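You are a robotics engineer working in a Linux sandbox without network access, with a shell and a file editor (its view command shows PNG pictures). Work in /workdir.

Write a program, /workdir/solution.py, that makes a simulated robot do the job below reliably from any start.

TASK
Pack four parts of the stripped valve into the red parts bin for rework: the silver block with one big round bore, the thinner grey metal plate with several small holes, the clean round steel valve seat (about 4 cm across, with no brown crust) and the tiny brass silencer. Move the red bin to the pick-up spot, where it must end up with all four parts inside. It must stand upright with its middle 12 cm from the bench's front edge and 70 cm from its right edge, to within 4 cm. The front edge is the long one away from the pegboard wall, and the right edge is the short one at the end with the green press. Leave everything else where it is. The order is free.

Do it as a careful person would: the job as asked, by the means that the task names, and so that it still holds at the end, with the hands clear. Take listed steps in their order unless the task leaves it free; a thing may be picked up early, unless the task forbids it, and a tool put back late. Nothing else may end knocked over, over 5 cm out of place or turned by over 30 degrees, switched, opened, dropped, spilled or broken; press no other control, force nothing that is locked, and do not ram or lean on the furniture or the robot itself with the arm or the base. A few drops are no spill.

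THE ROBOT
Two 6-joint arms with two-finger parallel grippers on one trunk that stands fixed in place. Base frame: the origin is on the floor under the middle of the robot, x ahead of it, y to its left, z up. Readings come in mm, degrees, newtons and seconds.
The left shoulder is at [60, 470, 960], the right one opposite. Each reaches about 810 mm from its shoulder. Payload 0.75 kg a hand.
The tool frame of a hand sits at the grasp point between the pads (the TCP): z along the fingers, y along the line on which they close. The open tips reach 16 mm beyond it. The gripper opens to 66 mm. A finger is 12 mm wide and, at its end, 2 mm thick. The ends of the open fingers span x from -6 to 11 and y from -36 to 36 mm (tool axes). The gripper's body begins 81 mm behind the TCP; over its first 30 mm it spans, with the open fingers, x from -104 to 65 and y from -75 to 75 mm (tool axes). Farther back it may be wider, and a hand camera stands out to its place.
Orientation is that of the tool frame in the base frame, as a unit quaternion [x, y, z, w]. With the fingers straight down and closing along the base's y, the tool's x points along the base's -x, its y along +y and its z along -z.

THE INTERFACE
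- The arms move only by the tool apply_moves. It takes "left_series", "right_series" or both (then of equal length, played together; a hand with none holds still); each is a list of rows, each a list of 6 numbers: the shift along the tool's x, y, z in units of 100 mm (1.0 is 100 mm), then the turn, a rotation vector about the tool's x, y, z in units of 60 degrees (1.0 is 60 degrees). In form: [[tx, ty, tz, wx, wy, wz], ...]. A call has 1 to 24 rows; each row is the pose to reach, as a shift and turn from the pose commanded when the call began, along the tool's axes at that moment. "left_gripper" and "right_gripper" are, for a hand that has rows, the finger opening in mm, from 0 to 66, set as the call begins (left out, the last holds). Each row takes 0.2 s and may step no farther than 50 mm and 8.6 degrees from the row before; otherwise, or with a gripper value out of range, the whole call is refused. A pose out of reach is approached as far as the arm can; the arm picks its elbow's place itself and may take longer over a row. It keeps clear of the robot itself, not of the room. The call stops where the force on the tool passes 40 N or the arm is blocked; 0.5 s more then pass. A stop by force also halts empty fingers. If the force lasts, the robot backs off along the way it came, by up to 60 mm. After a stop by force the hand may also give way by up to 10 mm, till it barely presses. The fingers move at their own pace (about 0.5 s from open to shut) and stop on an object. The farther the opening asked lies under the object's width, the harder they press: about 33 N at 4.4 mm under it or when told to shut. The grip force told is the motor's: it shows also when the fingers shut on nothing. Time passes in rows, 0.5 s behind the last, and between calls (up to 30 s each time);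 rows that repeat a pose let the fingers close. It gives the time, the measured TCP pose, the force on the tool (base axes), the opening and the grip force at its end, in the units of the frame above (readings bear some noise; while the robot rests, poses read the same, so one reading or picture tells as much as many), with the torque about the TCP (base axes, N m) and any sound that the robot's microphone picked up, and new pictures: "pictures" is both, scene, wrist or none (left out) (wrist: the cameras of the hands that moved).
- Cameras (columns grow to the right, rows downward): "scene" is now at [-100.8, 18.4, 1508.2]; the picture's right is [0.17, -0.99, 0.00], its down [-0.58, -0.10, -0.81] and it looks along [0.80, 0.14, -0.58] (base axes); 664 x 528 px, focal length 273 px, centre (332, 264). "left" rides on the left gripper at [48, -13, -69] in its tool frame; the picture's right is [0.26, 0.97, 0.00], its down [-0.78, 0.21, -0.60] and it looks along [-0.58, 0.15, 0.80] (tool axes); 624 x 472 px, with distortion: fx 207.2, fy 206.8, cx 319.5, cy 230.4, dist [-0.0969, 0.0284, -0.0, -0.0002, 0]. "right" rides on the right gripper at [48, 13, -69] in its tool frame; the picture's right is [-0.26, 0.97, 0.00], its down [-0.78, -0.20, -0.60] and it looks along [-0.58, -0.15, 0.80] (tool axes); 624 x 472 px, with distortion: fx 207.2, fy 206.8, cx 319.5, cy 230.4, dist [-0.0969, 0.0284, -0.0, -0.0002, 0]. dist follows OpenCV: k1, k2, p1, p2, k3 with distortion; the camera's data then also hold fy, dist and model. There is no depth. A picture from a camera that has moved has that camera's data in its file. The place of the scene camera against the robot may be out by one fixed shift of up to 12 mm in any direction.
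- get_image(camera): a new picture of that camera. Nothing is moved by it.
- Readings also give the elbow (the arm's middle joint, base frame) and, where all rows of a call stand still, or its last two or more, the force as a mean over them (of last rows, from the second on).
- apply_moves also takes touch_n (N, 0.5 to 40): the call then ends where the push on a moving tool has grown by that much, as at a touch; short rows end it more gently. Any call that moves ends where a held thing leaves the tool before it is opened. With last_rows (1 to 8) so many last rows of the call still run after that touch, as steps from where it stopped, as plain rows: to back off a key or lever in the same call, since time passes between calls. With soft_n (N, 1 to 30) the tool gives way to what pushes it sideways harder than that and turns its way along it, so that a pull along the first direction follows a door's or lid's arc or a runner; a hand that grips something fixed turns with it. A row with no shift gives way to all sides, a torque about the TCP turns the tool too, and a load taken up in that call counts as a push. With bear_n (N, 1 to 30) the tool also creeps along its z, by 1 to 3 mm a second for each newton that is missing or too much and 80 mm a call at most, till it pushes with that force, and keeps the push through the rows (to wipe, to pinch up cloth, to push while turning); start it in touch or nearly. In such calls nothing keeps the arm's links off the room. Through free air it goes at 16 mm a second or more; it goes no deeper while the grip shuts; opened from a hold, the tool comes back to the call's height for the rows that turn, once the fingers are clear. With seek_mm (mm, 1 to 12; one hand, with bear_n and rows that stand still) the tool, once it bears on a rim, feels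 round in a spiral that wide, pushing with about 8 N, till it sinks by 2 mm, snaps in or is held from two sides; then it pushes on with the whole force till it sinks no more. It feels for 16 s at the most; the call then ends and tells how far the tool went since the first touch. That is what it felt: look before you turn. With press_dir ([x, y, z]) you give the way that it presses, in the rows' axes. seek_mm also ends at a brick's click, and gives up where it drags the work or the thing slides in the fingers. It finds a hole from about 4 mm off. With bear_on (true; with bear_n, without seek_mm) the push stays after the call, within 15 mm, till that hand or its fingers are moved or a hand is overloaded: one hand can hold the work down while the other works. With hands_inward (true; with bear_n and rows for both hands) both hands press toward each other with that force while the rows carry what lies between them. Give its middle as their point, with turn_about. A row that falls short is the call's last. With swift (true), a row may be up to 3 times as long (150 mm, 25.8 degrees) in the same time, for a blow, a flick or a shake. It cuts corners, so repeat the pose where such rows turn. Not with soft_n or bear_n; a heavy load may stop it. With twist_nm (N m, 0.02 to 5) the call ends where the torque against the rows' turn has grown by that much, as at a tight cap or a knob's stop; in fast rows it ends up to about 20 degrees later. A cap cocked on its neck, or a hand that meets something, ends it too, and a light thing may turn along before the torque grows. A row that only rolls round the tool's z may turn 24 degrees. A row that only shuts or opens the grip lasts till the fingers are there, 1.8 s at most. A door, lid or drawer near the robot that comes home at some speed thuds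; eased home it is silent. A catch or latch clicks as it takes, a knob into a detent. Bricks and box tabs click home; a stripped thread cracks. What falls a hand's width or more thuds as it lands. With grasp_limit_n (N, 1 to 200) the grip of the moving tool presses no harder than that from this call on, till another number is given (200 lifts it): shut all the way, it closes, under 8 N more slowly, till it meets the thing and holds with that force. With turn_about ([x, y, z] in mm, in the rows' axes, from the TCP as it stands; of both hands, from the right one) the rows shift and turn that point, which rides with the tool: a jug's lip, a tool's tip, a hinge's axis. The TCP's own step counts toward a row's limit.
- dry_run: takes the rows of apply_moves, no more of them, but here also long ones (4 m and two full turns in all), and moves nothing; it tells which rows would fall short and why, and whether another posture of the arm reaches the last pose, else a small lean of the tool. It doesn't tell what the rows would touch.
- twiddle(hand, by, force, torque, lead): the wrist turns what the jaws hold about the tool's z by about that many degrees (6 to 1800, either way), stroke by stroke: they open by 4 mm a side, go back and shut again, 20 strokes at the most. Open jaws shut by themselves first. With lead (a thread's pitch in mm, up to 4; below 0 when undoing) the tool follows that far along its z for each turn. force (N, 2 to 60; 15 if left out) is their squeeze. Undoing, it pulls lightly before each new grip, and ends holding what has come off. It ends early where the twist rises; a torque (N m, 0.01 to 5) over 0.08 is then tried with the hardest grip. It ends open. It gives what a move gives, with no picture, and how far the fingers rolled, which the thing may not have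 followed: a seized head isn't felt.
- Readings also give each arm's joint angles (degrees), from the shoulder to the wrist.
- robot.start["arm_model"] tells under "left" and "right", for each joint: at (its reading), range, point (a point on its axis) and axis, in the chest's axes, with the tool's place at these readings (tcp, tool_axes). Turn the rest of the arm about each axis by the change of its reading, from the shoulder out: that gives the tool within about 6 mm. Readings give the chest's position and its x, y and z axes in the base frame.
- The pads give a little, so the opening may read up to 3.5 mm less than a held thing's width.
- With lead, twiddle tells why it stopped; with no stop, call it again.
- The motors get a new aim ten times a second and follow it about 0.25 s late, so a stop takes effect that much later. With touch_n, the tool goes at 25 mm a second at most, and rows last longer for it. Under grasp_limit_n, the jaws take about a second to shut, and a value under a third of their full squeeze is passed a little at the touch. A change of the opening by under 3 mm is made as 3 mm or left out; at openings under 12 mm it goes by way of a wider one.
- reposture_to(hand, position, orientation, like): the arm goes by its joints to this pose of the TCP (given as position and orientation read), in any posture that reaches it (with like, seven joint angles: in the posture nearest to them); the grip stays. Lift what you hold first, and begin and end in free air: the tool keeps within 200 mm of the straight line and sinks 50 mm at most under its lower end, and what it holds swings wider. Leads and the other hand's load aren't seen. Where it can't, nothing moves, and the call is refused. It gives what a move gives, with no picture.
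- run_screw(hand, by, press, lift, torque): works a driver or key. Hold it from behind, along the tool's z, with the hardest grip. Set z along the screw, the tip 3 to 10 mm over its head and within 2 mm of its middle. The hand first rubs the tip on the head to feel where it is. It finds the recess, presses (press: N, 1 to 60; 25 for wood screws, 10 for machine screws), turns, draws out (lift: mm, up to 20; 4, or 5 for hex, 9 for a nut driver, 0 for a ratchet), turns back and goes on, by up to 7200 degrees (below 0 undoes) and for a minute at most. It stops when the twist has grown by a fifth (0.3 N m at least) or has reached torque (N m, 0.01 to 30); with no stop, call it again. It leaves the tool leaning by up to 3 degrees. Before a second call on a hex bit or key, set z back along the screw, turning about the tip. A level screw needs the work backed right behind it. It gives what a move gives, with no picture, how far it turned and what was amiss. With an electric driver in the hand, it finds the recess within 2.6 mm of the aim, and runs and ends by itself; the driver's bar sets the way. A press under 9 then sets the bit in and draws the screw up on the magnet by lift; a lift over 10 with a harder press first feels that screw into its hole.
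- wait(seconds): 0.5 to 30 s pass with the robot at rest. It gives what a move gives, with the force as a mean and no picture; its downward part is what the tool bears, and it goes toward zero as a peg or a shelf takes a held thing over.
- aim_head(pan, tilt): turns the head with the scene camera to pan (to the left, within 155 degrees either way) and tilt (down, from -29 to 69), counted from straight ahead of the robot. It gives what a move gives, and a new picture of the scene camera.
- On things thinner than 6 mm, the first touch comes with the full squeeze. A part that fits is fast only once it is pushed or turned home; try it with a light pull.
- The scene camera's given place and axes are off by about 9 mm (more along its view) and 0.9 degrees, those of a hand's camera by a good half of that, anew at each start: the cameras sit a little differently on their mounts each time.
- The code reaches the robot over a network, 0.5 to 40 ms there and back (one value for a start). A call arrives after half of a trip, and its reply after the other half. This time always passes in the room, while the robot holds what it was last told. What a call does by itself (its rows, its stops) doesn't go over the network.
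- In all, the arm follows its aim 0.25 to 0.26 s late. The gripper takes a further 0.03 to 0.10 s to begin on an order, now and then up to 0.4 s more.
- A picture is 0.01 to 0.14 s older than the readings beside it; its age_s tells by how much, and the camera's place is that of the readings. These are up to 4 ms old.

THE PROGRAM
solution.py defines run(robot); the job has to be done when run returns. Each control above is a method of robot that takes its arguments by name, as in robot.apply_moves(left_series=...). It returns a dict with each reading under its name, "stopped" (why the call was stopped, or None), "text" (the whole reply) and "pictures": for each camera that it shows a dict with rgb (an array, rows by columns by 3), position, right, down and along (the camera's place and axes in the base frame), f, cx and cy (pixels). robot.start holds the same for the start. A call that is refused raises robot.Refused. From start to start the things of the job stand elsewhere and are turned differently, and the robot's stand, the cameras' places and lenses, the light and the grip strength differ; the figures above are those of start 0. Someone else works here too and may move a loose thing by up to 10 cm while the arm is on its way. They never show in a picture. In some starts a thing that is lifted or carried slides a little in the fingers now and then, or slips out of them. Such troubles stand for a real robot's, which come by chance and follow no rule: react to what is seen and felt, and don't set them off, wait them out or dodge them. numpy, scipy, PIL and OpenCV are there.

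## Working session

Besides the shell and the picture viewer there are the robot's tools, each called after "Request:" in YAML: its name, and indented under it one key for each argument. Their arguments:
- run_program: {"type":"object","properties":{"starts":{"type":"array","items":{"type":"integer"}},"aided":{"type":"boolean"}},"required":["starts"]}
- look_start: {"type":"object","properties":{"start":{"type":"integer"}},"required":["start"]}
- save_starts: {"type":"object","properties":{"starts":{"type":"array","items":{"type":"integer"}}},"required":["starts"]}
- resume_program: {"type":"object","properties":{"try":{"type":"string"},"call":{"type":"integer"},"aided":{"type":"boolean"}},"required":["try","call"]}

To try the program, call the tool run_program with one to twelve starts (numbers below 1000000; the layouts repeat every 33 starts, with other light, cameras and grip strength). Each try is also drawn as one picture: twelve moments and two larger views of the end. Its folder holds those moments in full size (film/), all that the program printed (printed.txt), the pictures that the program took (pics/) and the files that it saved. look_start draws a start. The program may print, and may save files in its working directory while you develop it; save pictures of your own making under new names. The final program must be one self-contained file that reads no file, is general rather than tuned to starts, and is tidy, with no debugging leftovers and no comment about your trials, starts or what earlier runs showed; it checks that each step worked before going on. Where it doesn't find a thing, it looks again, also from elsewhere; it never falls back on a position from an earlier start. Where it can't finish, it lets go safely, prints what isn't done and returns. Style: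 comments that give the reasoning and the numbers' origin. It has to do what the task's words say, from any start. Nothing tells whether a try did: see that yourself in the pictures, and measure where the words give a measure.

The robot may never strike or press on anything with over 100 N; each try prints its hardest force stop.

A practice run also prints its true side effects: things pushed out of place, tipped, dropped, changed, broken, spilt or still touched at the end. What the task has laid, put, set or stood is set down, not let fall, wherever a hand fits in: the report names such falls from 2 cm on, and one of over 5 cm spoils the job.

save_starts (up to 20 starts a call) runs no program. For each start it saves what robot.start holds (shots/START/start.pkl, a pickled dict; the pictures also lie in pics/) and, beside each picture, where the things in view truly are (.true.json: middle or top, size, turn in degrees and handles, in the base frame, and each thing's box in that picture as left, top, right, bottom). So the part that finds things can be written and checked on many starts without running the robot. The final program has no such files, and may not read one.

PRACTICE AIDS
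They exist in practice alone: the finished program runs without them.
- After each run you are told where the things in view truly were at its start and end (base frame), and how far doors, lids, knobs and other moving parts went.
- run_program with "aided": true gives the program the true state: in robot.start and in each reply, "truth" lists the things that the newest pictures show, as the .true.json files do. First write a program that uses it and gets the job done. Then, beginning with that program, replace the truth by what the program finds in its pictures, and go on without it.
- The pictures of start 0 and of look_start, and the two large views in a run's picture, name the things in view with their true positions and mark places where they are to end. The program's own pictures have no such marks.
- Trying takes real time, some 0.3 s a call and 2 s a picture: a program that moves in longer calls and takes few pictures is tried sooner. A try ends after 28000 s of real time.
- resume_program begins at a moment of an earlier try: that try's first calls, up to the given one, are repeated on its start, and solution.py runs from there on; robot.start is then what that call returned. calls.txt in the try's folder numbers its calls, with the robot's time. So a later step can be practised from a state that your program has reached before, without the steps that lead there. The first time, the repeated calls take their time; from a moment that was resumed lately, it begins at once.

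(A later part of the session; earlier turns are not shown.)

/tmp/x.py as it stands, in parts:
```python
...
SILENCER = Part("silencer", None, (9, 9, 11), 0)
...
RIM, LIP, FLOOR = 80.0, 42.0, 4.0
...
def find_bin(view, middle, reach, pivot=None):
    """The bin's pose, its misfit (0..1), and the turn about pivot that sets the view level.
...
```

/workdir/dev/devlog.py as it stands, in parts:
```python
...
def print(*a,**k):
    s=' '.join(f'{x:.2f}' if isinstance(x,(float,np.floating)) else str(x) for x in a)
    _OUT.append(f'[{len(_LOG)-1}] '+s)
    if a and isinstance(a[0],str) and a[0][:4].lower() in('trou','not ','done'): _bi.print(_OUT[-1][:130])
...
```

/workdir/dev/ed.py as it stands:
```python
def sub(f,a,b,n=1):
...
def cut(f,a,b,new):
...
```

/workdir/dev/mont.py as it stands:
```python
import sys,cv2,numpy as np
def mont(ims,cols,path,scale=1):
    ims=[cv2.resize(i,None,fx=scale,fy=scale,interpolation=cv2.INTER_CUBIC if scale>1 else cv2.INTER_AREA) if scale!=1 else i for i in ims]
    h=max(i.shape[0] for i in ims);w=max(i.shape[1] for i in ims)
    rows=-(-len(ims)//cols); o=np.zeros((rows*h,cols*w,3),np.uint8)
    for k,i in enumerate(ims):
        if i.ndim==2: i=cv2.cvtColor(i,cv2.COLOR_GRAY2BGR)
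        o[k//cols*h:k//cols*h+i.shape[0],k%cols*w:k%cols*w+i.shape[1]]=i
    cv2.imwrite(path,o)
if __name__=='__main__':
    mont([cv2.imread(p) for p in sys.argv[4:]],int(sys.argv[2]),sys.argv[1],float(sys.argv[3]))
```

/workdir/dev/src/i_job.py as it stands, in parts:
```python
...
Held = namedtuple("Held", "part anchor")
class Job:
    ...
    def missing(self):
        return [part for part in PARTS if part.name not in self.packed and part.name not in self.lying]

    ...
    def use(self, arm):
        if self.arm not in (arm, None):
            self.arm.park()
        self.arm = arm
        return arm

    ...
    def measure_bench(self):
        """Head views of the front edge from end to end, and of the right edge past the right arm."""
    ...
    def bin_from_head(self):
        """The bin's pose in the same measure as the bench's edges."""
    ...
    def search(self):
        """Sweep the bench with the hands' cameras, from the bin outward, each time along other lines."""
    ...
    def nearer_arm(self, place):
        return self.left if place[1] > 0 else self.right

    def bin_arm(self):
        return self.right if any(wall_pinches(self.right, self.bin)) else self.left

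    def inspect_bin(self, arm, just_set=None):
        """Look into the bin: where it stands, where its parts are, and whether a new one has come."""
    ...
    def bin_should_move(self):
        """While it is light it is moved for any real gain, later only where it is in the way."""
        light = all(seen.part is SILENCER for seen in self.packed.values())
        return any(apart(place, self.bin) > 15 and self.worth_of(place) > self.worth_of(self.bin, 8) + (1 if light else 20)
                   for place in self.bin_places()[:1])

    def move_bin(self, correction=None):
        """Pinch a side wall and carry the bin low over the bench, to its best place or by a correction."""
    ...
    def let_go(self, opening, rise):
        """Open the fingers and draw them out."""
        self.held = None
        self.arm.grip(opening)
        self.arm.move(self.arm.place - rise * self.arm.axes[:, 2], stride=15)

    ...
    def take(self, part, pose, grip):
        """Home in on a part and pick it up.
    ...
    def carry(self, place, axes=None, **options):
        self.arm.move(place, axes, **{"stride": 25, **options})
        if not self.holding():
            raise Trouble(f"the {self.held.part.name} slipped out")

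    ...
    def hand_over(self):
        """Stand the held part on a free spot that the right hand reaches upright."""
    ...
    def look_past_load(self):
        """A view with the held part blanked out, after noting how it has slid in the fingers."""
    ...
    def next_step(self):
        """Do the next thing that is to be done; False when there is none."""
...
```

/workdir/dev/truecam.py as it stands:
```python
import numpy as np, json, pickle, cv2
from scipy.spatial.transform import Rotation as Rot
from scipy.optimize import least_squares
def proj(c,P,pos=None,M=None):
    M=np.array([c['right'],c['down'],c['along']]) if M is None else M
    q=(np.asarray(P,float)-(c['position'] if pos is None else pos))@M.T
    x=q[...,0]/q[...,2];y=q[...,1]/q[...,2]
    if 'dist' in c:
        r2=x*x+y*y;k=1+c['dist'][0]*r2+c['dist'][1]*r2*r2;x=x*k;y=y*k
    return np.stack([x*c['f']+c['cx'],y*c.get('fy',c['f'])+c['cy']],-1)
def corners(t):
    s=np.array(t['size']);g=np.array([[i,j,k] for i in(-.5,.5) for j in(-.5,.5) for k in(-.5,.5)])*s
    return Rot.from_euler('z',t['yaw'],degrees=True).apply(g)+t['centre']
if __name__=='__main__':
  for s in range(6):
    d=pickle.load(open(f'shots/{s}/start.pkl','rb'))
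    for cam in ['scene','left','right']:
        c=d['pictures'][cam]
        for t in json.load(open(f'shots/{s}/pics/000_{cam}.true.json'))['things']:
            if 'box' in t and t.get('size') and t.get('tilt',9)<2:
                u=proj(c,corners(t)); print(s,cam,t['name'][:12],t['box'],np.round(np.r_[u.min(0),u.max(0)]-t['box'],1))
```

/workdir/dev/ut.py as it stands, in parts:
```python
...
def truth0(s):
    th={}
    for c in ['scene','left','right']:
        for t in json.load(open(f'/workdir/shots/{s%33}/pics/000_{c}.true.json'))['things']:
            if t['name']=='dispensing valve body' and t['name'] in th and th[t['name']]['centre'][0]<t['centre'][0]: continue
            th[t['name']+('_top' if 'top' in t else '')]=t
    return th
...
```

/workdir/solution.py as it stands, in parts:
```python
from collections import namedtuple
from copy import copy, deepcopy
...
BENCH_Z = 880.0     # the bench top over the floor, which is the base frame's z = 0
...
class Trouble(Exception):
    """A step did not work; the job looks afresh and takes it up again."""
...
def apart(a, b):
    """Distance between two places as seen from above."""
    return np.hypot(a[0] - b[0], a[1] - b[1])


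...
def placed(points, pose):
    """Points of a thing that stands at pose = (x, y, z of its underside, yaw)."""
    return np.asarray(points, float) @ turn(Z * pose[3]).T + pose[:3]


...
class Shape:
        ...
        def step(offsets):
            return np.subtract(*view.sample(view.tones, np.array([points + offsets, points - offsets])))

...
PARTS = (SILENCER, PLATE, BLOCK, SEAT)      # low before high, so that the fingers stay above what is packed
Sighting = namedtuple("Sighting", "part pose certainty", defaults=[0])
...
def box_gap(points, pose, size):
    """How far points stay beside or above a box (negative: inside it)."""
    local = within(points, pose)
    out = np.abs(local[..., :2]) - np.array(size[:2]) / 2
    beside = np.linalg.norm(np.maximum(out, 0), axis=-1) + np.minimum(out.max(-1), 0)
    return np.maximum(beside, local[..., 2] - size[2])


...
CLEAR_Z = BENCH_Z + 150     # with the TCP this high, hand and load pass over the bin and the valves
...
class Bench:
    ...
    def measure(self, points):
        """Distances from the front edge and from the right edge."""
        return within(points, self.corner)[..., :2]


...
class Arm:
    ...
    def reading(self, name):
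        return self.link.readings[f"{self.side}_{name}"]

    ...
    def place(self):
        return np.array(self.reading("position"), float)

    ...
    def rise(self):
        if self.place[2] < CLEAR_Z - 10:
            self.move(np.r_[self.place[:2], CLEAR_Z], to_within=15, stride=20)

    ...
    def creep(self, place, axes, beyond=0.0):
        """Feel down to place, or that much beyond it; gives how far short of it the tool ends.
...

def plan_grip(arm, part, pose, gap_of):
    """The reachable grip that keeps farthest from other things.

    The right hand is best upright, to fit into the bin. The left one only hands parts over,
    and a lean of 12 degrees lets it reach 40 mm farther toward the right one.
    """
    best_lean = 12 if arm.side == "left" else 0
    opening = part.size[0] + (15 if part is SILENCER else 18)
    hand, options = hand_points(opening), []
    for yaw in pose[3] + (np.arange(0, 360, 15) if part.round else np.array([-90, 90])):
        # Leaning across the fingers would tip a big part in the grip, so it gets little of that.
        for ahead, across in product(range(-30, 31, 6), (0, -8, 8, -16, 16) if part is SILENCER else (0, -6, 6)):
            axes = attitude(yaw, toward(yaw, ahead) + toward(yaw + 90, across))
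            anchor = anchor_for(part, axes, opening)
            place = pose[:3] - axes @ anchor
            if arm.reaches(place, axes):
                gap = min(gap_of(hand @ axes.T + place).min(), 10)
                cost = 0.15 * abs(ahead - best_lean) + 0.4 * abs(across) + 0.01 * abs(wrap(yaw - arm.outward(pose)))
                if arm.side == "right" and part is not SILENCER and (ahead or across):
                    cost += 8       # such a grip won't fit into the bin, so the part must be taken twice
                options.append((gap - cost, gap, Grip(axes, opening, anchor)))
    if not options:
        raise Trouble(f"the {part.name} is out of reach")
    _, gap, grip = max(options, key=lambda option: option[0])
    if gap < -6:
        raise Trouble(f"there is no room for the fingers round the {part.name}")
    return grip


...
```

```bash
cd /workdir/dev/src; cat i_job.py
```

```text
# ------------------------------------------------------------------ the job

Held = namedtuple("Held", "part anchor")


class Job:
    def __init__(self, robot):
        self.link = Link(robot)
        self.left, self.right = Arm(self.link, "left"), Arm(self.link, "right")
        self.arm = None         # the arm that is out over the bench; the other is parked
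        self.bench = None
        self.bin = None         # its pose, or None while that is unknown
        self.lying = {}         # name: Sighting on the bench
        self.packed = {}        # name: Sighting in the bin's own frame
        self.fallen = set()     # names of the parts that may lie toppled
        self.held = None
        self.searches = self.troubles = 0
        self.delivered = False

    def missing(self):
        return [part for part in PARTS if part.name not in self.packed and part.name not in self.lying]

    def boxes(self, but=None):
        """(pose, size) of the bin and of the parts on the bench."""
        boxes = [(seen.pose, seen.part.size) for name, seen in self.lying.items() if name != but]
        return boxes if self.bin is None else boxes + [(self.bin, BIN_SIZE)]

    def use(self, arm):
        if self.arm not in (arm, None):
            self.arm.park()
        self.arm = arm
        return arm

    # -------- looking

    def head_view(self, pan, tilt):
        return View(self.link.call("aim_head", pan=pan, tilt=tilt)["pictures"]["scene"])

    def measure_bench(self):
        """Head views of the front edge from end to end, and of the right edge past the right arm."""
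        veer = 3 * (self.troubles % 4)      # after a failure it looks from a little elsewhere
        self.left.park()
        self.use(self.right).travel(np.array([300, -80 - 10 * veer, 1090.0]), attitude(50), to_within=30)
        corner = [self.head_view(pan - veer, tilt) for pan, tilt in ((-45, 45), (-25, 30), (-55, 62))]
        self.use(None)
        front = [self.head_view(pan + veer, tilt) for pan, tilt in ((30, 40), (0, 65), (-20, 45))]
        self.bench = Bench(front, corner)

    def bin_from_head(self):
        """The bin's pose in the same measure as the bench's edges."""
        self.use(None)
        for pan, tilt in ((-15, 48), (10, 45), (-35, 45), (35, 45)):
            fit = find_bin(self.head_view(pan, tilt).moved(*self.bench.mount), self.bench.goal + 100 * Y, 350)
            if fit:
                return fit.pose
        raise Trouble("the bin is not to be seen standing on the bench")

    def view_of(self, arm, target, distance=200):
        """A view of a place from above, with the fingers out of the way."""
        self.use(arm).travel(*arm.viewpoint(np.r_[target[:2], BENCH_Z], distance))
        if arm.opening < 60:
            arm.grip(66)
        return arm.look()

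    def note_parts(self, view, middle):
        """Note the parts that lie on the bench round a place; gives their names."""
        fallen = [part for part in PARTS if part.name in self.fallen and part.name not in self.packed]
        sightings = filter(None, metal_parts(view, middle, 170, fallen) + [brass_speck(view, middle, 170)])
        names = set()
        for seen in sorted(sightings, key=lambda seen: -seen.certainty):
            name, known = seen.part.name, self.lying.get(seen.part.name)
            if (name not in names and name not in self.packed and self.bench.measure(seen.pose[:3])[0] > 0
                    and box_gap(seen.pose[:3], self.bin, BIN_SIZE) > -10
                    and (not known or apart(known.pose, seen.pose) < 130 or seen.certainty > known.certainty)):
                self.lying[name] = seen
                names.add(name)
        return names

    def search(self):
        """Sweep the bench with the hands' cameras, from the bin outward, each time along other lines."""
        self.searches += 1
        rows = [(95, 240), (165, 300), (50, 200)][(self.searches - 1) % 3]
        spots = [self.bench.at(x, y + 50 * (self.searches % 3)) for x in rows for y in range(370, 1700, 160)]
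        for arm in (self.left, self.right):
            for spot in sorted(spots, key=lambda spot: apart(spot, self.bin)):
                # The right arm comes out in any case, so the first sweep leaves the silencer to it.
                wanted = [p for p in self.missing() if p is not SILENCER or arm is self.right or self.searches > 1]
                if wanted and self.nearer_arm(spot) is arm and abs(spot[1]) < 620:
                    self.note_parts(self.view_of(arm, spot), spot)
        if self.missing():
            self.inspect_bin(self.bin_arm())

    def nearer_arm(self, place):
        return self.left if place[1] > 0 else self.right

    def bin_arm(self):
        return self.right if any(wall_pinches(self.right, self.bin)) else self.left

    def inspect_bin(self, arm, just_set=None):
        """Look into the bin: where it stands, where its parts are, and whether a new one has come."""
        for _ in range(3):
            view = self.view_of(arm, self.bin)
            fit = find_bin(view, self.bin, 120, arm.place)
            if fit is None:
                self.bin = None
                raise Trouble("the bin is not where it was")
            shift, self.bin = apart(fit.pose, self.bin), fit.pose
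            if shift < 35:
                break
        self.note_parts(view, self.bin)
        view = view.tilted(fit.tilt, arm.place)
        for known in list(self.packed.values()) + ([just_set] if just_set else []):
            seen = seen_in_bin(view, self.bin, known)
            if seen:
                self.packed[known.part.name] = seen
        for part in self.missing():     # one that slipped may have fallen in
            seen = stray_in_bin(view, self.bin, part, self.packed.values()) if part.name in self.fallen else None
            if seen:
                self.packed[part.name] = seen

    # -------- the bin

    def gaps_at(self, place):
        """(part, its middle's distance from the walls) were the bin at place."""
        pose = np.r_[place[:2], BENCH_Z, self.bin[3]]
        return [(seen.part, box_gap(seen.pose[:3] * [1, 1, 0], pose, BIN_SIZE)) for seen in self.lying.values()]

    def worth_of(self, place, spare=0):
        """How good a place is for the bin: near the goal, in easy reach of the right arm, and with room
        for the hand between its walls and each loose part (70 mm upright; 95 mm for a leaning grip)."""
        cramp = max([0] + [(95 if part is SILENCER else 70) - gap - spare for part, gap in self.gaps_at(place)])
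        return -cramp - 0.1 * apart(place, self.bench.goal) - 2 * max(apart(place, self.right.shoulder) - 520 - spare, 0)

    def bin_places(self):
        """Free places for the bin along the bench's front, the best first. It is not turned on the way."""
        overhang = np.ptp(placed(corners(BIN_SIZE), self.bin)[:, 0]) / 2
        places = [self.bench.at(x, y) for x in (overhang + 8, 120) for y in range(660, 1200, 20)]
        return sorted((place for place in places if all(gap > part.size[1] / 2 + 15 for part, gap in self.gaps_at(place))),
                      key=self.worth_of, reverse=True)

    def bin_should_move(self):
        """While it is light it is moved for any real gain, later only where it is in the way."""
        light = all(seen.part is SILENCER for seen in self.packed.values())
        return any(apart(place, self.bin) > 15 and self.worth_of(place) > self.worth_of(self.bin, 8) + (1 if light else 20)
                   for place in self.bin_places()[:1])

    def move_bin(self, correction=None):
        """Pinch a side wall and carry the bin low over the bench, to its best place or by a correction."""
        arm, before = self.bin_arm(), self.bin
        self.inspect_bin(arm)
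        if correction is not None and apart(self.bin, before) > 30:
            return      # it has been moved meanwhile, so the correction no longer holds
        shifts = [(place - self.bin[:3]) * [1, 1, 0] for place in self.bin_places()] if correction is None else [correction]
        pinches = sorted(wall_pinches(arm, self.bin), key=lambda pinch: pinch[0])
        plans = ((place, axes, shift) for shift in shifts for _, place, axes in pinches
                 if arm.reaches(place + shift + 25 * Z, axes))
        place, axes, shift = next(plans, (None,) * 3)
        if place is None:
            raise Trouble("the bin is out of reach")

        # First away from the things at the back, then along the front; over any part in the way.
        legs = [shift * [1, 0, 0], shift]
        swept = np.vstack([np.linspace(0 * shift, legs[0], 8), np.linspace(*legs, 20)]) + self.bin[:3]
        lift = 22 + max([0] + [part.size[2] for stop in swept for part, gap in self.gaps_at(stop)
                               if gap < part.size[1] / 2 + 8])
        heavy = len(self.packed) > 1    # with the steel parts in, it is too much for one wall and slides instead

        arm.grip(36)
        arm.travel(place - 50 * axes[:, 2], axes, to_within=3)
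        check = fit_bin(arm.look(), self.bin, arm.place, trust=0.15)
        print("bin check", check.pose - self.bin, check.misfit)
        if check.misfit > 0.11 or apart(check.pose, self.bin) > 12:
            raise Trouble("the bin is no longer under the hand")
        if arm.creep(place + (check.pose - self.bin)[:3] * [1, 1, 0], axes) > 8:
            raise Trouble("the fingers met something over the bin's wall")
        place = arm.place
        try:
            if arm.grip(0) > 12:
                raise Trouble("the fingers shut on more than the bin's wall")
            gripped = arm.look().red
            for leg in [0 * shift] + legs:
                arm.move(place + leg + (3 if heavy else lift) * Z, axes, to_within=5, stride=15)
                print("bin carry", np.nanmean(np.abs(arm.look().red - gripped)), arm.opening)
                if np.nanmean(np.abs(arm.look().red - gripped)) > 0.08:
                    raise Trouble("the bin does not keep with the hand")
        finally:
            self.bin = self.bin + np.r_[(arm.place - place)[:2], 0, 0]
            if arm.opening > 1:
                arm.creep(np.r_[arm.place[:2], place[2] - 3], axes, 12)
            self.let_go(26, 50)
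        self.inspect_bin(arm)

    def let_go(self, opening, rise):
        """Open the fingers and draw them out."""
        self.held = None
        self.arm.grip(opening)
        self.arm.move(self.arm.place - rise * self.arm.axes[:, 2], stride=15)

    # -------- the parts

    def fetch(self, name):
        """Take a part to the bin or, if the right hand can't take it upright, to the bench's middle."""
        pose = self.lying[name].pose
        arm = self.right if apart(pose, self.right.shoulder) < 555 else self.nearer_arm(pose)
        for _ in range(3):
            view = self.view_of(arm, pose, 180)
            if name not in self.note_parts(view, pose):
                del self.lying[name]
                raise Trouble(f"the {name} is not where it was")
            before, (part, pose, _) = pose, self.lying[name]
            if apart(pose, before) < 35:
                break
        print("fetch", name, part.size, pose, self.lying[name].certainty)
        others, unnamed = self.boxes(but=name), clutter_gap(view, pose, self.boxes(), self.bench)
        grip = plan_grip(arm, part, pose, lambda p: np.min([unnamed(p)] + [box_gap(p, *box) for box in others], axis=0))
        self.take(part, pose, grip)
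        upright = np.linalg.norm(yaw_and_lean(grip.axes)[1]) < 1
        if arm is self.right and (upright or part is SILENCER):
            self.pack()
        else:
            self.hand_over()

    def sight(self, part, pose, reach=12):
        """The part's pose in a close view."""
        view = self.arm.look()
        seen = brass_speck(view, pose, 2 * reach, pose[2]) if part is SILENCER else fit_part(view, part, pose, reach)
        print("sight", part.name, seen and seen.pose - pose, seen and seen.certainty)
        if seen is None or (part is not SILENCER and seen.certainty < PLAIN - 0.15):
            raise Trouble(f"the {part.name} is no longer under the hand")
        return seen.pose

    def take(self, part, pose, grip):
        """Home in on a part and pick it up.

        The hand's reading is off by up to 6 degrees, which matters less the nearer the part is.
        So it looks from ever nearer, and last with the part between the fingertips.
        """
        arm, axes = self.arm, grip.axes
        arm.grip(grip.opening)
        high, low = (part.size[2] - part.tips + clearance for clearance in (60, 22))
        arm.travel(pose[:3] - axes @ (grip.anchor + high * Z), axes, to_within=5)
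        for reach in (20, 12, 12, 12):
            seen = self.sight(part, pose, reach)
            if not part.round:
                axes = turn(Z * wrap(seen[3] - yaw_and_lean(axes)[0] - 90, 180)) @ axes
            shift, pose = apart(seen, pose), seen
            arm.move(pose[:3] - axes @ (grip.anchor + low * Z), axes, to_within=2.5)
            if reach < 20 and shift < 8:
                break

        for patience in (1, 1, 1.3, 1.6):
            # The silencer is too small to show its distance, so there the fingertips feel for the bench.
            short = arm.creep(pose[:3] - axes @ grip.anchor, axes, 20 if part is SILENCER else 0)
            if short > (12 if part is SILENCER else 8):
                raise Trouble(f"the fingers met something beside the {part.name}")
            if part is SILENCER:
                pose = np.r_[pose[:2], (arm.place + arm.axes @ grip.anchor)[2], 0]
            pose = self.sight(part, pose)
            anchor = (pose[:3] - arm.place) @ arm.axes
            print("off", anchor - grip.anchor)
            if (np.abs(anchor - grip.anchor) / patience < ((2.5, 3, 9) if part is SILENCER else (4, 6, 4))).all():
                break
            arm.move(pose[:3] - axes @ grip.anchor + 7 * Z, axes, to_within=1.5)
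        else:
            raise Trouble(f"the fingers could not be set round the {part.name}")

        width = arm.grip(0)
        print("width", width)
        if not part.size[0] - 6 < width < part.size[0] + 4:
            self.fallen.add(part.name)
            self.let_go(grip.opening, 30)
            raise Trouble(f"the fingers did not shut on the {part.name} as they should")
        anchor[1] = grip.anchor[1]      # shutting centres it
        self.held = Held(part, anchor)
        del self.lying[part.name]
        self.carry(arm.place + 20 * Z, stride=12)

    def holding(self):
        return self.arm.opening > self.held.part.size[0] / 2

    def carry(self, place, axes=None, **options):
        self.arm.move(place, axes, **{"stride": 25, **options})
        if not self.holding():
            raise Trouble(f"the {self.held.part.name} slipped out")

    def carry_over(self, place, axes):
        """Carry the part to above place, rising only where something stands within 70 mm of its way."""
        arm = self.arm
        way = np.linspace(arm.place, place, 30) * [1, 1, 0]
        # The whole valves at the back are nearly as high as the bin.
        tops = [np.where((self.bench.measure(way)[:, 0] > 220) | (self.bin is None), RIM, 5)]
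        tops += [np.where(box_gap(way, pose, size) < 70, size[2], 0) for pose, size in self.boxes()]
        way[:, 2] = BENCH_Z + np.maximum.accumulate(np.max(tops, axis=0)) + 14 - (arm.axes @ self.held.anchor)[2]
        for before, point in zip(np.vstack([arm.place, way]), way):
            if point[2] > max(before[2], arm.place[2] + 4):
                if apart(before, arm.place) > 15:
                    self.carry(np.r_[before[:2], arm.place[2]])
                self.carry(np.r_[arm.place[:2], point[2]], to_within=5)
        self.carry(np.r_[place[:2], max(arm.place[2], place[2])], axes)

    def hand_over(self):
        """Stand the held part on a free spot that the right hand reaches upright."""
        arm, (part, anchor) = self.arm, self.held
        boxes = self.boxes() + [(np.r_[self.bench.goal, 0], (150, 150, RIM))]

        def worth(option):
            """Room for the hand (it widens with height), neither arm stretched, and well back from the edge."""
            spot, axes = option
            cramp = max(max(45 + size[2] / 3 - box_gap(spot, pose, size), 0) for pose, size in boxes)
            stretch = (max(apart(spot, self.right.shoulder) - 515, 0)
                       + max(np.linalg.norm(arm.wrist(spot - axes @ anchor, axes)) - 545, 0))
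            twist = abs(wrap(yaw_and_lean(axes)[0] - arm.outward(spot)))
            return 0.5 * min(self.bench.measure(spot)[0], 110) - 4 * cramp - stretch - 0.05 * twist

        spots = [self.bench.at(x, y) for x in range(65, 200, 10) for y in range(600, 1300, 10)]
        spot, axes = max(((spot, turn(Z * (arm.outward(spot) + twist - yaw_and_lean(arm.axes)[0])) @ arm.axes)
                          for spot in spots for twist in (-150, 0, 150)), key=worth)
        place = spot - axes @ anchor
        self.carry_over(place, axes)
        self.carry(place + 15 * Z, axes, to_within=6)
        if arm.creep(place, axes, 20) > 20:
            raise Trouble(f"something lies under the {part.name}")
        self.lying[part.name] = Sighting(part, np.r_[spot, yaw_and_lean(axes)[0] + 90])
        self.let_go(part.size[0] + 16, 45)

    def look_past_load(self):
        """A view with the held part blanked out, after noting how it has slid in the fingers."""
        arm, (part, anchor) = self.arm, self.held
        view, pose = arm.look(), np.r_[arm.place + arm.axes @ anchor, yaw_and_lean(arm.axes)[0] + 90]
        if part is not SILENCER:
            seen = fit_part(view, part, pose, 8)
            print("slid", (seen.pose - pose)[:3] @ arm.axes, wrap(seen.pose[3] - pose[3], 180), seen.certainty)
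            if seen.certainty > PLAIN - 0.15:
                pose = seen.pose
                self.held = Held(part, (pose[:3] - arm.place) @ arm.axes)
        view.hide(placed(corners(np.add(part.size, 4)), pose))
        return view

    def pack(self):
        """Set the held part on the bin's floor."""
        arm, part = self.arm, self.held.part
        spot, axes_in_bin = plan_packing(arm, *self.held, self.bin, self.packed.values())

        def aim(height):
            axes = turn(Z * self.bin[3]) @ axes_in_bin
            return placed(spot[:3] + height * Z, self.bin) - axes @ self.held.anchor, axes

        # With the part level with the rim, the hand's unknown tilt hardly shifts one against the other.
        self.carry_over(*aim(RIM + 12))
        self.carry(*aim(RIM + 12), to_within=4)
        fit = fit_bin(self.look_past_load(), self.bin, arm.place, trust=0.15)
        print("pack", spot, fit.pose - self.bin, fit.misfit, Rotation.from_matrix(fit.tilt).as_rotvec(True))
        if fit.misfit > 0.11 or apart(fit.pose, self.bin) > 20:
            self.bin = None
            raise Trouble("the bin is no longer under the hand")
        self.bin = fit.pose
        self.carry(*aim(RIM + 6), to_within=2)

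        # Where it lands on a neighbour, it tries a little to each side; in the end it may rest there.
        for side_step, allowed in (((0, 4), 7), ((0, -8), 7), ((5, 4), 7), ((-10, 0), 7), ((0, 0), 32)):
            short = arm.creep(*aim(0), 20)
            print("short", short, arm.place - aim(0)[0])
            if short < allowed and self.holding():
                break
            spot[:2] += side_step
            self.carry(arm.place + 12 * Z, stride=10)
            self.carry(*aim(max(short, 0) + 12), to_within=2, stride=10)
        else:
            raise Trouble(f"the {part.name} does not go into the bin")
        self.fallen.add(part.name)
        self.let_go(max(arm.opening + 7, 17), 95)
        self.inspect_bin(arm, Sighting(part, spot))
        print("packed", {name: seen.pose for name, seen in self.packed.items()})

    # -------- the whole

    def next_step(self):
        """Do the next thing that is to be done; False when there is none."""
        if self.held:
            self.hand_over()
        elif self.bench is None:
            self.measure_bench()
        elif self.bin is None:
            self.bin = self.bin_from_head()
            self.inspect_bin(self.bin_arm()) if self.searches else None
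        elif self.missing() and self.searches < 4:
            self.search()
        elif self.lying and self.bin_should_move():
            self.move_bin()
        elif self.lying:
            # What the right hand reaches comes first, which clears the middle for what the left one brings.
            near = [name for name, seen in self.lying.items() if apart(seen.pose, self.right.shoulder) < 555]
            self.fetch(next(p.name for p in PARTS if p.name in (near or self.lying) or p is SILENCER and p.name in self.lying))
        else:
            self.bin = self.bin_from_head()
            print("bin at", self.bench.measure(self.bin[:3]))
            self.delivered = apart(self.bin, self.bench.goal) < 22      # 40 mm are allowed; the head errs by 10
            if self.delivered:
                return False
            self.move_bin((self.bench.goal - self.bin[:3]) * [1, 1, 0])
        return True

    def recover(self):
        """Bring the hand up into the free; note where a part that has slipped must be."""
        arm = self.arm
        if self.held and not self.holding():
            part, self.held = self.held.part, None
            self.fallen.add(part.name)
            self.searches = min(self.searches, 2)
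            below = np.r_[arm.place[:2], BENCH_Z, 0]
            arm.rise()
            if self.bin is not None and apart(below, self.bin) < 200:
                self.inspect_bin(arm)
            if part in self.missing():
                self.lying[part.name] = Sighting(part, below)
        elif arm and not self.held:
            arm.rise()


def run(robot):
    job = Job(robot)
    step = job.next_step
    for _ in range(30):
        try:
            if step() is False:
                break
            step = job.next_step
        except Trouble as trouble:
            print("trouble:", trouble)
            job.troubles += 1
            step = job.recover
            if job.troubles > 6:
                break
    job.use(None)
    print("done" if job.delivered and len(job.packed) == 4 else "not done", list(job.packed))
```

```bash
cd /workdir/dev; cat devlog.py build.py fin.py dv.py ed.py cl.py ut.py; python fin.py 017
```

```text
# ---- dev wrapper
import sys as _sys, pickle as _pk, traceback as _tb, builtins as _bi
np.set_printoptions(precision=1,suppress=True,linewidth=200)
_LOG=[];_OUT=[];_run=run
def print(*a,**k):
    s=' '.join(f'{x:.2f}' if isinstance(x,(float,np.floating)) else str(x) for x in a)
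    _OUT.append(f'[{len(_LOG)-1}] '+s)
    if a and isinstance(a[0],str) and a[0][:4].lower() in('trou','not ','done'): _bi.print(_OUT[-1][:130])
class _Rob:
    def __init__(s,r): s.r=r;s.start=r.start;s.Refused=r.Refused;_LOG.append(('start',dict(r.start),{}))
    def __getattr__(s,n):
        def f(**kw):
            rep=getattr(s.r,n)(**kw);fr=_sys._getframe(1);st=[]
            while fr and fr.f_code.co_name!='run':
                st.append(fr.f_code.co_name);me=fr.f_locals.get('self');fr=fr.f_back
                if type(me).__name__=='Job': _Rob.job=me
            j=_Rob.job;d=dict(rep)
            if n=='get_image':
                d={**j.link.readings,**d};a=j.left if kw['camera']=='left' else j.right
                kw=dict(kw,shift=a.camera_shift,load=None,held=j.held and (j.held.part.name,j.held.anchor),bin=j.bin)
            _LOG.append(('/'.join(x for x in st[::-1] if x not in('call','send','glide','nudge','next_step','<listcomp>')),d,kw));return rep
        return f
def run(robot):
    try: _run(_Rob(robot))
    except Exception: _bi.print(_tb.format_exc()[-700:])
    finally:
        j=_Rob.job
        if j.bench: print('bench',j.bench.corner,j.bench.mount,'cams',j.left.camera_shift,j.left.camera_fit,j.right.camera_shift,j.right.camera_fit)
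        for t,r,k in _LOG:
            for p in (r.get('pictures') or {}).values(): p['rgb']=cv2.imencode('.png',p['rgb'])[1] if p['rgb'].ndim==3 else p['rgb']
        _pk.dump(_LOG,open('log.pkl','wb'));open('out.txt','w').write('\n'.join(_OUT)+'\n')
import os,sys
d='/workdir/dev/'
s=''.join(open(d+'src/'+f).read() for f in sorted(os.listdir(d+'src')))
if 'dev' in sys.argv: s+=open(d+'devlog.py').read()
compile(s,'solution.py','exec');open('/workdir/solution.py','w').write(s);print(len(s.splitlines()),'lines')
from dv import *
ims=[]
for d in sorted(glob.glob(f'/workdir/runs/{sys.argv[1]}*/log.pkl'),key=lambda d:(d[:17],int(d.split('start')[1].split('/')[0]))):
    run=d.split('/')[-2];L=load(run)
    i=[i for i,x in enumerate(L) if x[0].endswith('inspect_bin/view_of/look')][-1]
    v=rview(L,i);b=L[i][2]['bin'];im=np.nan_to_num(v.sample(v.rgb,placed(sheet((0,0),95,.6,20),b)))[38:-38].astype('u1').copy()
    cv2.putText(im,run.split('start')[1],(3,20),0,.7,(0,255,0),2);ims.append(im)
show('a',ims,6)
import os
from ut import *
exec(''.join(open(f'/workdir/dev/src/{f}').read() for f in sorted(os.listdir('/workdir/dev/src'))),globals())
np.set_printoptions(precision=1,suppress=True,linewidth=190)
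def rpose(r,h): return np.array(r[h+'_position']),Rot.from_quat(r[h+'_orientation']).as_matrix()
def toolview(r,h):
    v=View(r['pictures'][h]);p,R=rpose(r,h);v.place=R.T@(v.place-p);v.axes=R.T@v.axes;return v
def wcal(L,h):
    vs=[toolview(r,h) for t,r,k in L if h in r.get('pictures',{}) and t!='start' and r.get(h+'_grip_width',0)>64]
    v=vs[0]; v.tones=np.max([x.tones for x in vs[:3]],0);a=np.arange(-14,14.1,2)
    sh=fingertip_shape(65.9,v.place); q,_=sh.best(v,grid(a,a,a,[0]),2);return -sh.refine(v,q,0)[:3]@v.axes
def wview(r,h,c):
    v=View(r['pictures'][h]).moved(c);p,R=rpose(r,h);v.rgb=r['pictures'][h]['rgb'].astype('f4')
    for s in(-1,1): v.hide(finger_outline(s,r[h+'_grip_width'])@R.T+p)
    return v
def tr(r,n): 
    t=[t for t in r['truth'] if t['name']==n and 'centre' in t]; return np.r_[t[0]['centre'][:2],880,t[0]['yaw']] if t else None
def dp(a,b,per=360): d=a-b;d[3]=wrap(d[3],per);return d
def rview(L,i):
    t,r,k=L[i];h=k['camera'];v=wview(r,h,k['shift']);p,R=rpose(r,h)
    if k['load'] is not None: v.hide(k['load']@R.T+p)
    return v
def show(name,ims,cols=3,s=1):
    ims=[cv2.resize(np.ascontiguousarray(x),None,fx=s,fy=s,interpolation=cv2.INTER_CUBIC) for x in ims]
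    h=max(x.shape[0] for x in ims);w=max(x.shape[1] for x in ims);rows=-(-len(ims)//cols)
    o=np.zeros((rows*h,cols*w,3),'u1')
    for i,x in enumerate(ims): o[i//cols*h:,i%cols*w:][:x.shape[0],:x.shape[1]]=x
    cv2.imwrite(f'/workdir/v/{name}.png',o[...,::-1])
def pic(L,i): return list(L[i][1]['pictures'].values())[0]['rgb']
def top(v,mid,reach,step=.5,z=880): return np.nan_to_num(v.sample(v.rgb,sheet(mid,reach,step,z)))[::-1,::-1].astype('u1')
def sub(f,a,b,n=1):
    s=open('/workdir/dev/src/'+f.removesuffix('.py')+'.py').read();assert a in s,(f,a);open('/workdir/dev/src/'+f.removesuffix('.py')+'.py','w').write(s.replace(a,b) if n==0 else s.replace(a,b,n))
def cut(f,a,b,new):
    s=open('/workdir/dev/src/'+f.removesuffix('.py')+'.py').read();i=s.index(a);j=s.index(b,i) if b else len(s);open('/workdir/dev/src/'+f.removesuffix('.py')+'.py','w').write(s[:i]+new+s[j:])
from dv import *
L=load(sys.argv[1]);a=int(sys.argv[2]) if len(sys.argv)>2 else 0;b=int(sys.argv[3]) if len(sys.argv)>3 else 999
for i,(t,r,k) in enumerate(L):
    if not a<=i<=b: continue
    h='left' if 'left_series' in k or k.get('camera')=='left' else 'right'
    s=k.get(h+'_series')
    p,R=rpose(r,h); yaw,lean=yaw_and_lean(R)
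    print(i,f"{r['t']:.0f}",t[-38:],h[0],p,f'{yaw:.0f}',lean[:2],f"w{r[h+'_grip_width']:.1f}",'F',np.array(r[h+'_force']).round(),(len(s),(np.array(s[-1][:3])*100).round().tolist()) if s else '',str(r.get('stopped'))[:40] if r.get('stopped') else '')
import pickle,cv2,numpy as np,sys,json,glob
from mont import mont
from truecam import proj,corners
from scipy.spatial.transform import Rotation as Rot
def load(run):
    L=pickle.load(open(glob.glob(f'/workdir/runs/{run}/log.pkl')[-1],'rb'))
    for t,r,k in L:
        for p in (r.get('pictures') or {}).values():
            if p['rgb'].ndim<3: p['rgb']=cv2.imdecode(p['rgb'],1)
    return L
def truth0(s):
    th={}
    for c in ['scene','left','right']:
        for t in json.load(open(f'/workdir/shots/{s%33}/pics/000_{c}.true.json'))['things']:
            if t['name']=='dispensing valve body' and t['name'] in th and th[t['name']]['centre'][0]<t['centre'][0]: continue
            th[t['name']+('_top' if 'top' in t else '')]=t
    return th
def ortho(c,x0,x1,y0,y1,res,z=880):
    X,Y=np.meshgrid(np.arange(x1,x0,-res),np.arange(y1,y0,-res),indexing='ij')
    u=proj(c,np.dstack([X,Y,np.full_like(X,z,dtype=float)])).astype('f4')
    return cv2.remap(c['rgb'][...,::-1],u[...,0],u[...,1],cv2.INTER_CUBIC)
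```

View /workdir/v/a.png

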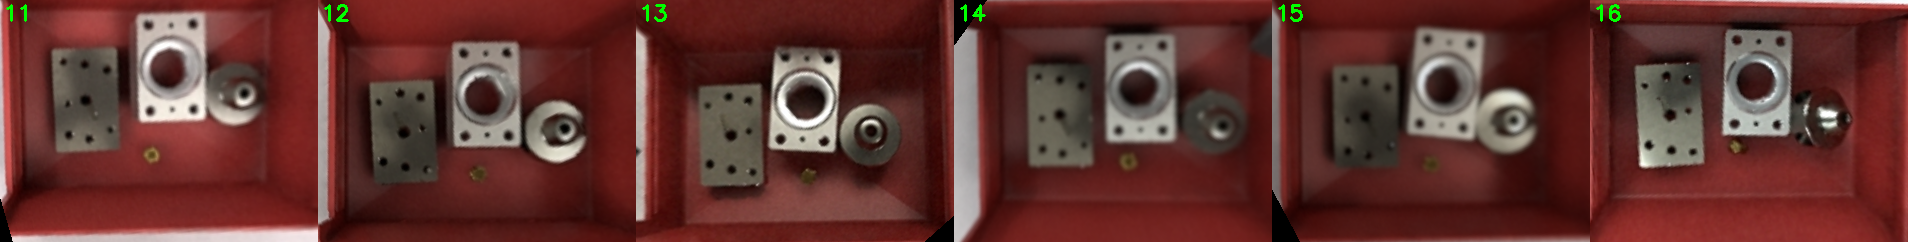

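```bash
cd /workdir/runs; for s in 12 14 15; do echo == $s; grep -n -B4 -A3 trouble 017_start$s/out.txt | cut -c1-150; done
```

```text
== 12
39-[281] width 38.10
40-[297] fetch block (38, 60, 29) [326.9 -46.1 878.1 210.4] 0.92
41-[302] sight block [   0.6    3.4   -1.3 -179.8] 0.99
42-[305] sight block [-11.7 -18.8   5.2 156. ] 0.09
43:[305] trouble: the block is no longer under the hand
44-[311] fetch block (38, 60, 29) [ 303.5 -118.   880.   211. ] 0.91
45-[316] sight block [   0.7    2.9    0.4 -180.2] 0.98
46-[318] sight block [  1.1   0.6  -1.  180.2] 0.97
== 14
1-[29] bin check [  5.5 -10.2 -24.1   2.6] 0.31
2:[29] trouble: the bin is no longer under the hand
3-[41] bin check [-2.5 -1.  -0.9 -0.1] 0.06
4-[57] bin carry 0.01 2.30
5-[61] bin carry 0.02 2.30
--
38-[286] sight block [  -1.6    1.    -0.2 -180.4] 0.95
39-[295] sight block [ -1.5   0.6  -1.2 180.4] 0.82
40-[295] off [ 1.2 -1.7  1.9]
41-[296] width 37.80
42:[300] trouble: stopped in row 7 (left hand): the held thing left the tool; the commanded pose is now the measured one
43-[306] fetch block (38, 60, 29) [376.5 120.2 880.6 209.4] 0.92
44-[311] sight block [-3.8  6.3  5.2 -0.6] 0.83
45-[313] sight block [-0.3  0.  -1.9  0. ] 0.81
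46-[322] sight block [  4.4   0.3  -2.  -11.4] 0.45
47:[322] trouble: the block is no longer under the hand
48-[326] fetch block (38, 60, 29) [377.2 120.1 881.2 209.2] 0.92
49-[331] sight block [-3.4  4.   1.8 -0.4] 0.93
50-[333] sight block [  -1.2    0.4   -1.  -180. ] 0.89
== 15
4-[52] bin carry 0.00 2.20
5-[68] fetch silencer (9, 9, 11) [ 527.3 -205.6  880.     0. ] 0.40
6-[73] sight silencer [-0.2 -4.4  0.   0. ] 0.48
7-[75] sight silencer None None
8:[75] trouble: the silencer is no longer under the hand
9-[81] fetch silencer (9, 9, 11) [ 461.4 -209.1  880.     0. ] 0.39
10-[86] sight silencer [ 2.5 -1.9  0.   0. ] 0.50
11-[89] sight silencer [1.  0.4 0.  0. ] 0.30
```

```bash
cd /workdir/dev; python - <<'E'
from ut import *
from collections import defaultdict
d=defaultdict(list)
for s in range(33):
    for n,t in truth0(s).items():
        c=t.get('centre',t.get('top'))
        if c: d[n].append([s]+list(c)+list(t.get('size',[0,0,0]))[:3])
for n,v in d.items():
    v=np.array([x for x in v if len(x)==7],float)
    if len(v): print(n[:34].ljust(34),len(v),v[:,1:4].min(0).round(),v[:,1:4].max(0).round(),v[0,4:])
E
```

```text
valve seat                         33 [373. -12. 899.] [555. 277. 899.] [36. 36. 39.]
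cylinder block                     33 [229.  46. 894.] [503. 280. 894.] [38. 60. 29.]
manifold plate                     33 [284. 121. 888.] [515. 397. 888.] [38. 61. 17.]
rework bin                         33 [ 270. -186.  920.] [486.  67. 920.] [125. 170.  80.]
dust cap                           31 [ 555. -310.  948.] [ 650. -155.  948.] [23. 23. 16.]
vice jaw                           5 [260. 860. 950.] [ 310. 1010.  950.] [0. 0. 0.]
vice screw bar                     4 [185. 960. 926.] [ 235. 1010.  926.] [0. 0. 0.]
dispensing valve body              30 [ 504. -305.  916.] [ 604. -155.  916.] [38. 61. 71.]
solenoid coil                      6 [590. 470. 895.] [650. 625. 895.] [30. 22. 30.]
coil tester switch                 5 [528. 375. 892.] [578. 525. 892.] [0. 0. 0.]
gland nut                          23 [553. 164. 891.] [653. 264. 891.] [0. 0. 0.]
coil connector                     23 [559. 187. 891.] [659. 287. 891.] [36. 22. 38.]
hex key                            9 [ 495. -420.  881.] [ 545. -320.  881.] [66. 23.  3.]
measure button                     2 [515. 355. 918.] [565. 455. 918.] [0. 0. 0.]
brass silencer                     12 [ 307. -318.  886.] [ 492. -130.  886.] [ 9. 10. 11.]
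grease brush                       6 [550. 285. 883.] [600. 385. 883.] [150.   8.   7.]
solenoid valve                     8 [615. 183. 891.] [665. 283. 891.] [57. 22. 84.]
piston                             4 [631.  71. 894.] [631. 121. 894.] [28. 28. 18.]
blue rag                           3 [ 329. -593.  881.] [ 379. -543.  881.] [0. 0. 0.]
cross screwdriver                  3 [ 505. -570.  895.] [ 555. -520.  895.] [204.  34.  31.]
test record slip                   3 [ 275. -766.  881.] [ 325. -716.  881.] [0. 0. 0.]
bronze bush                        2 [ 495. -680.  912.] [ 545. -680.  912.] [0. 0. 0.]
stem guide block                   2 [ 495. -680.  895.] [ 545. -680.  895.] [50. 44. 30.]
ink pad                            2 [ 385. -745.  886.] [ 435. -745.  886.] [90. 60. 12.]
parts scale tare button            5 [529. 605. 899.] [529. 705. 899.] [0. 0. 0.]
coil tester                        2 [585. 344. 902.] [585. 394. 902.] [131.  90.  45.]
```

View /workdir/start0/pics/000_scene.png

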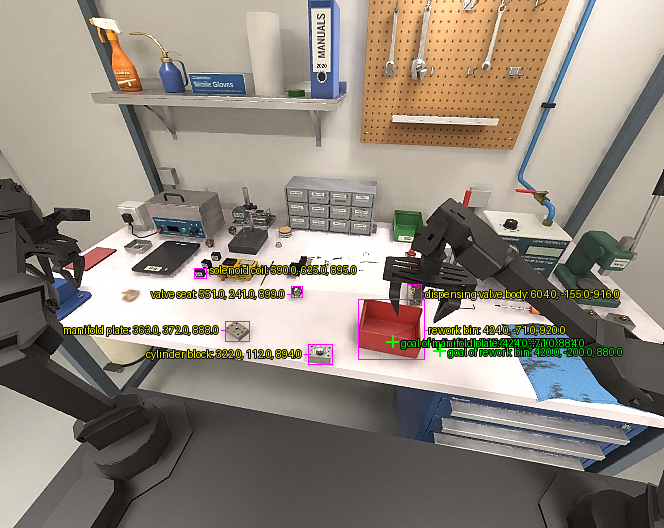

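```bash
cd /workdir/dev; cp -r src /workdir/dev/src_ctx4_backup; cat > build.py <<'E'
import os,sys
d='/workdir/dev/'
s=''.join(open(d+'src/'+f).read() for f in sorted(os.listdir(d+'src')))
if 'dev' in sys.argv:
    s+=open(d+'devlog.py').read()
    for extra in sys.argv[2:]: s+=open(d+extra).read()
else: s=''.join(l for l in s.splitlines(True) if not l.rstrip().endswith('#dev'))
compile(s,'solution.py','exec');open('/workdir/solution.py','w').write(s);print(len(s.splitlines()),'lines')
E
python - <<'E'
from ed import *
import re
p='/workdir/dev/src/i_job.py';s=open(p).read()
s=re.sub(r'^(\s+print\("(bin check|bin carry|fetch|sight|off|width|slid|pack|short|packed|bin at)".*)$',r'\1  #dev',s,flags=re.M)
open(p,'w').write(s)
sub('a_base','from collections import namedtuple','''"""Pack the block, the plate, the seat and the silencer into the red bin, at the pick-up spot.

The head camera measures the bench's edges and finds the bin; the hands' cameras find the parts.
Loaded, the bin is too heavy to carry by one wall, so it is moved while it is empty and filled
where it is to stay. Only the right hand reaches that spot: the left one stands its parts in the
middle of the bench for it. Everything is looked at again just before it is touched, and after any
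trouble the job goes on from what is then to be seen.

Lengths are in mm and angles in degrees, in the base frame where nothing else is said.
A pose is (x, y, z of the thing's underside, yaw).
"""
from collections import namedtuple''')
sub('a_base','"""Points of a thing that stands at pose = (x, y, z of its underside, yaw)."""','"""Where points of a thing lie when it stands at pose."""')
# grips that failed before are shunned
sub('h_plan','def plan_grip(arm, part, pose, gap_of):\n    """The reachable grip that keeps farthest from other things.\n',
 'def plan_grip(arm, part, pose, gap_of, failed):\n    """The reachable grip that keeps farthest from other things, and unlike the tool axes that have failed.\n')
sub('h_plan','''                options.append((gap - cost, gap, Grip''','''                cost += 5 * sum(np.abs(axes - other).max() < 0.15 for other in failed[1:])   # once may be chance
                options.append((gap - cost, gap, Grip''')
sub('i_job','''        self.searches = self.troubles = 0
''','''        self.tries = {part.name: 0 for part in PARTS}
        self.failed_grips = {part.name: [] for part in PARTS}
        self.searches = self.bin_moves = self.troubles = 0
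''')
sub('i_job','''        pose = self.lying[name].pose
        arm = self.right if apart(pose, self.right.shoulder) < 555 else self.nearer_arm(pose)
''','''        self.tries[name] += 1
        pose = self.lying[name].pose
        arm = self.right if self.at_right_hand(name) else self.nearer_arm(pose)
''')
sub('i_job','''    def fetch(self, name):''','''    def at_right_hand(self, name):
        return apart(self.lying[name].pose, self.right.shoulder) < 555     # its reach with upright fingers

    def next_part(self):
        """The name of the part to fetch, or None. One that keeps failing waits, and is given up in the end.

        What the right hand reaches comes first, which clears the middle for what the left one brings.
        """
        names = [part.name for part in PARTS if part.name in self.lying and self.tries[part.name] < 12]
        return min(names, default=None, key=lambda name: (
            len(self.failed_grips[name]) // 3, name != SILENCER.name and not self.at_right_hand(name)))

    def fetch(self, name):''')
sub('i_job','''        grip = plan_grip(arm, part, pose, lambda p: np.min([unnamed(p)] + [box_gap(p, *box) for box in others], axis=0))
        self.take(part, pose, grip)
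''','''
        def gap_of(points):
            return np.min([unnamed(points)] + [box_gap(points, *box) for box in others], axis=0)

        grip = plan_grip(arm, part, pose, gap_of, self.failed_grips[name])
        self.failed_grips[name].append(grip.axes)
        self.take(part, pose, grip)
        self.failed_grips[name].clear()
''')
sub('i_job','''        arm, before = self.bin_arm(), self.bin
''','''        self.bin_moves += 1
        arm, before = self.bin_arm(), self.bin
''')
sub('i_job','''            if arm.opening > 1:
                arm.creep(np.r_[arm.place[:2], place[2] - 3], axes, 12)
            self.let_go(26, 50)
        self.inspect_bin(arm)
''','''            if arm.opening > 1:     # the wall reads 2 mm and empty fingers 0
                arm.creep(np.r_[arm.place[:2], place[2] - 3], axes, 12)
            self.let_go(26, 50)
        self.inspect_bin(arm)
''')
sub('i_job','''        boxes = self.boxes() + [(np.r_[self.bench.goal, 0], (150, 150, RIM))]
''','''        # The pick-up spot is kept free; where the bin has gone astray, so are the 10 cm round it.
        boxes = self.boxes() + [(np.r_[self.bench.goal, 0], (350, 350, RIM) if self.bin is None else (150, 150, RIM))]
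''')
sub('i_job','''                pose = seen.pose
                self.held = Held(part, (pose[:3] - arm.place) @ arm.axes)
''','''                pose = seen.pose
                x, _, z = (pose[:3] - arm.place) @ arm.axes     # across the pads it cannot slide
                self.held = Held(part, np.array([x, anchor[1], z]))
''')
sub('i_job','''            self.bin = None
            raise Trouble("the bin is no longer under the hand")
        self.bin = fit.pose
''','''            self.carry(np.r_[arm.place[:2], CLEAR_Z + 50])
            fit = find_bin(self.look_past_load(), self.bin, 120, arm.place)
            self.bin = fit and fit.pose
            raise Trouble("the bin is no longer under the hand")
        self.bin = fit.pose
''')
cut('i_job','    def next_step(self):',None,'''    def next_step(self):
        """Do the next thing that is to be done."""
        if self.held:
            self.hand_over()
        elif self.bench is None:
            self.measure_bench()
        elif self.bin is None:
            self.bin = self.bin_from_head()
            if self.searches:       # before the first sweep it is enough to know roughly where it is
                self.inspect_bin(self.bin_arm())
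        elif self.missing() and self.searches < 4:
            self.search()
        elif not self.next_part():
            self.deliver()
        elif self.bin_moves < 8 and self.bin_should_move():
            self.move_bin()
        else:
            self.fetch(self.next_part())

    def deliver(self):
        """With the hands clear, measure the bin against the bench's edges, and set it right if need be."""
        self.bin = self.bin_from_head()
        print("bin at", self.bench.measure(self.bin[:3]))  #dev
        self.delivered = apart(self.bin, self.bench.goal) < 22      # 40 mm are allowed; the head errs by 10
        if not self.delivered:
            self.move_bin((self.bench.goal - self.bin[:3]) * [1, 1, 0])

    def recover(self):
        """Bring the hand up into the free; note where a part that has slipped must be."""
        arm = self.arm
        if arm is None or self.held and arm.grip(0) > self.held.part.size[0] / 2:
            return      # a part that is still held is set down by the next step
        lost, self.held = self.held, None
        below = np.r_[arm.place[:2], BENCH_Z, 0]
        if not lost and arm.reading("gripper_force") > 5:   # stopped while shutting, with the thing still standing
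            arm.grip(arm.opening + 14)
        if lost:
            self.fallen.add(lost.part.name)
            self.searches = min(self.searches, 2)
        arm.rise()
        if lost and self.bin is not None and apart(below, self.bin) < 200:
            self.inspect_bin(arm)
        if lost and lost.part in self.missing():
            self.lying[lost.part.name] = Sighting(lost.part, below)

    def put_down(self):
        """The last resort for a part that is still held: set it on what is under it."""
        arm = self.arm
        if self.held:
            arm.creep(np.r_[arm.place[:2], BENCH_Z], arm.axes)
            self.let_go(arm.opening + 10, 60)

    def attempt(self, step):
        """Run a step and tell whether it worked."""
        try:
            step()
            return True
        except (Trouble, ValueError) as trouble:    # ValueError: a picture in which a fit finds nothing to go by
            print("Trouble:", trouble)
            if not isinstance(trouble, Trouble): print("not ", _tb.format_exc()[-600:])  #dev
            self.troubles += 1
            return False

    def report(self):
        undone = [f"the {part.name} is not in the bin" for part in PARTS if part.name not in self.packed]
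        if not self.delivered:
            undone.append("the bin is not known to be at the pick-up spot")
        return f"Not done: {'; '.join(undone)}." if undone else "Done: the bin is at the pick-up spot with all four parts."


def run(robot):
    job = Job(robot)
    for _ in range(70):     # without trouble the job takes a dozen steps
        if not job.attempt(job.next_step):
            job.attempt(job.recover)
        if job.delivered:
            break
        if job.troubles > 9: break  #dev
    job.attempt(job.put_down)
    job.attempt(lambda: job.use(None))
    print(job.report())
''')
E
grep -n "send\|nudge" devlog.py | head -3; sed -i "s/'nudge','next_step'/'attempt','next_step'/" devlog.py; python build.py dev
```

```text
23:            _LOG.append(('/'.join(x for x in st[::-1] if x not in('call','send','glide','nudge','next_step','<listcomp>')),d,kw));return rep
1425 lines
```

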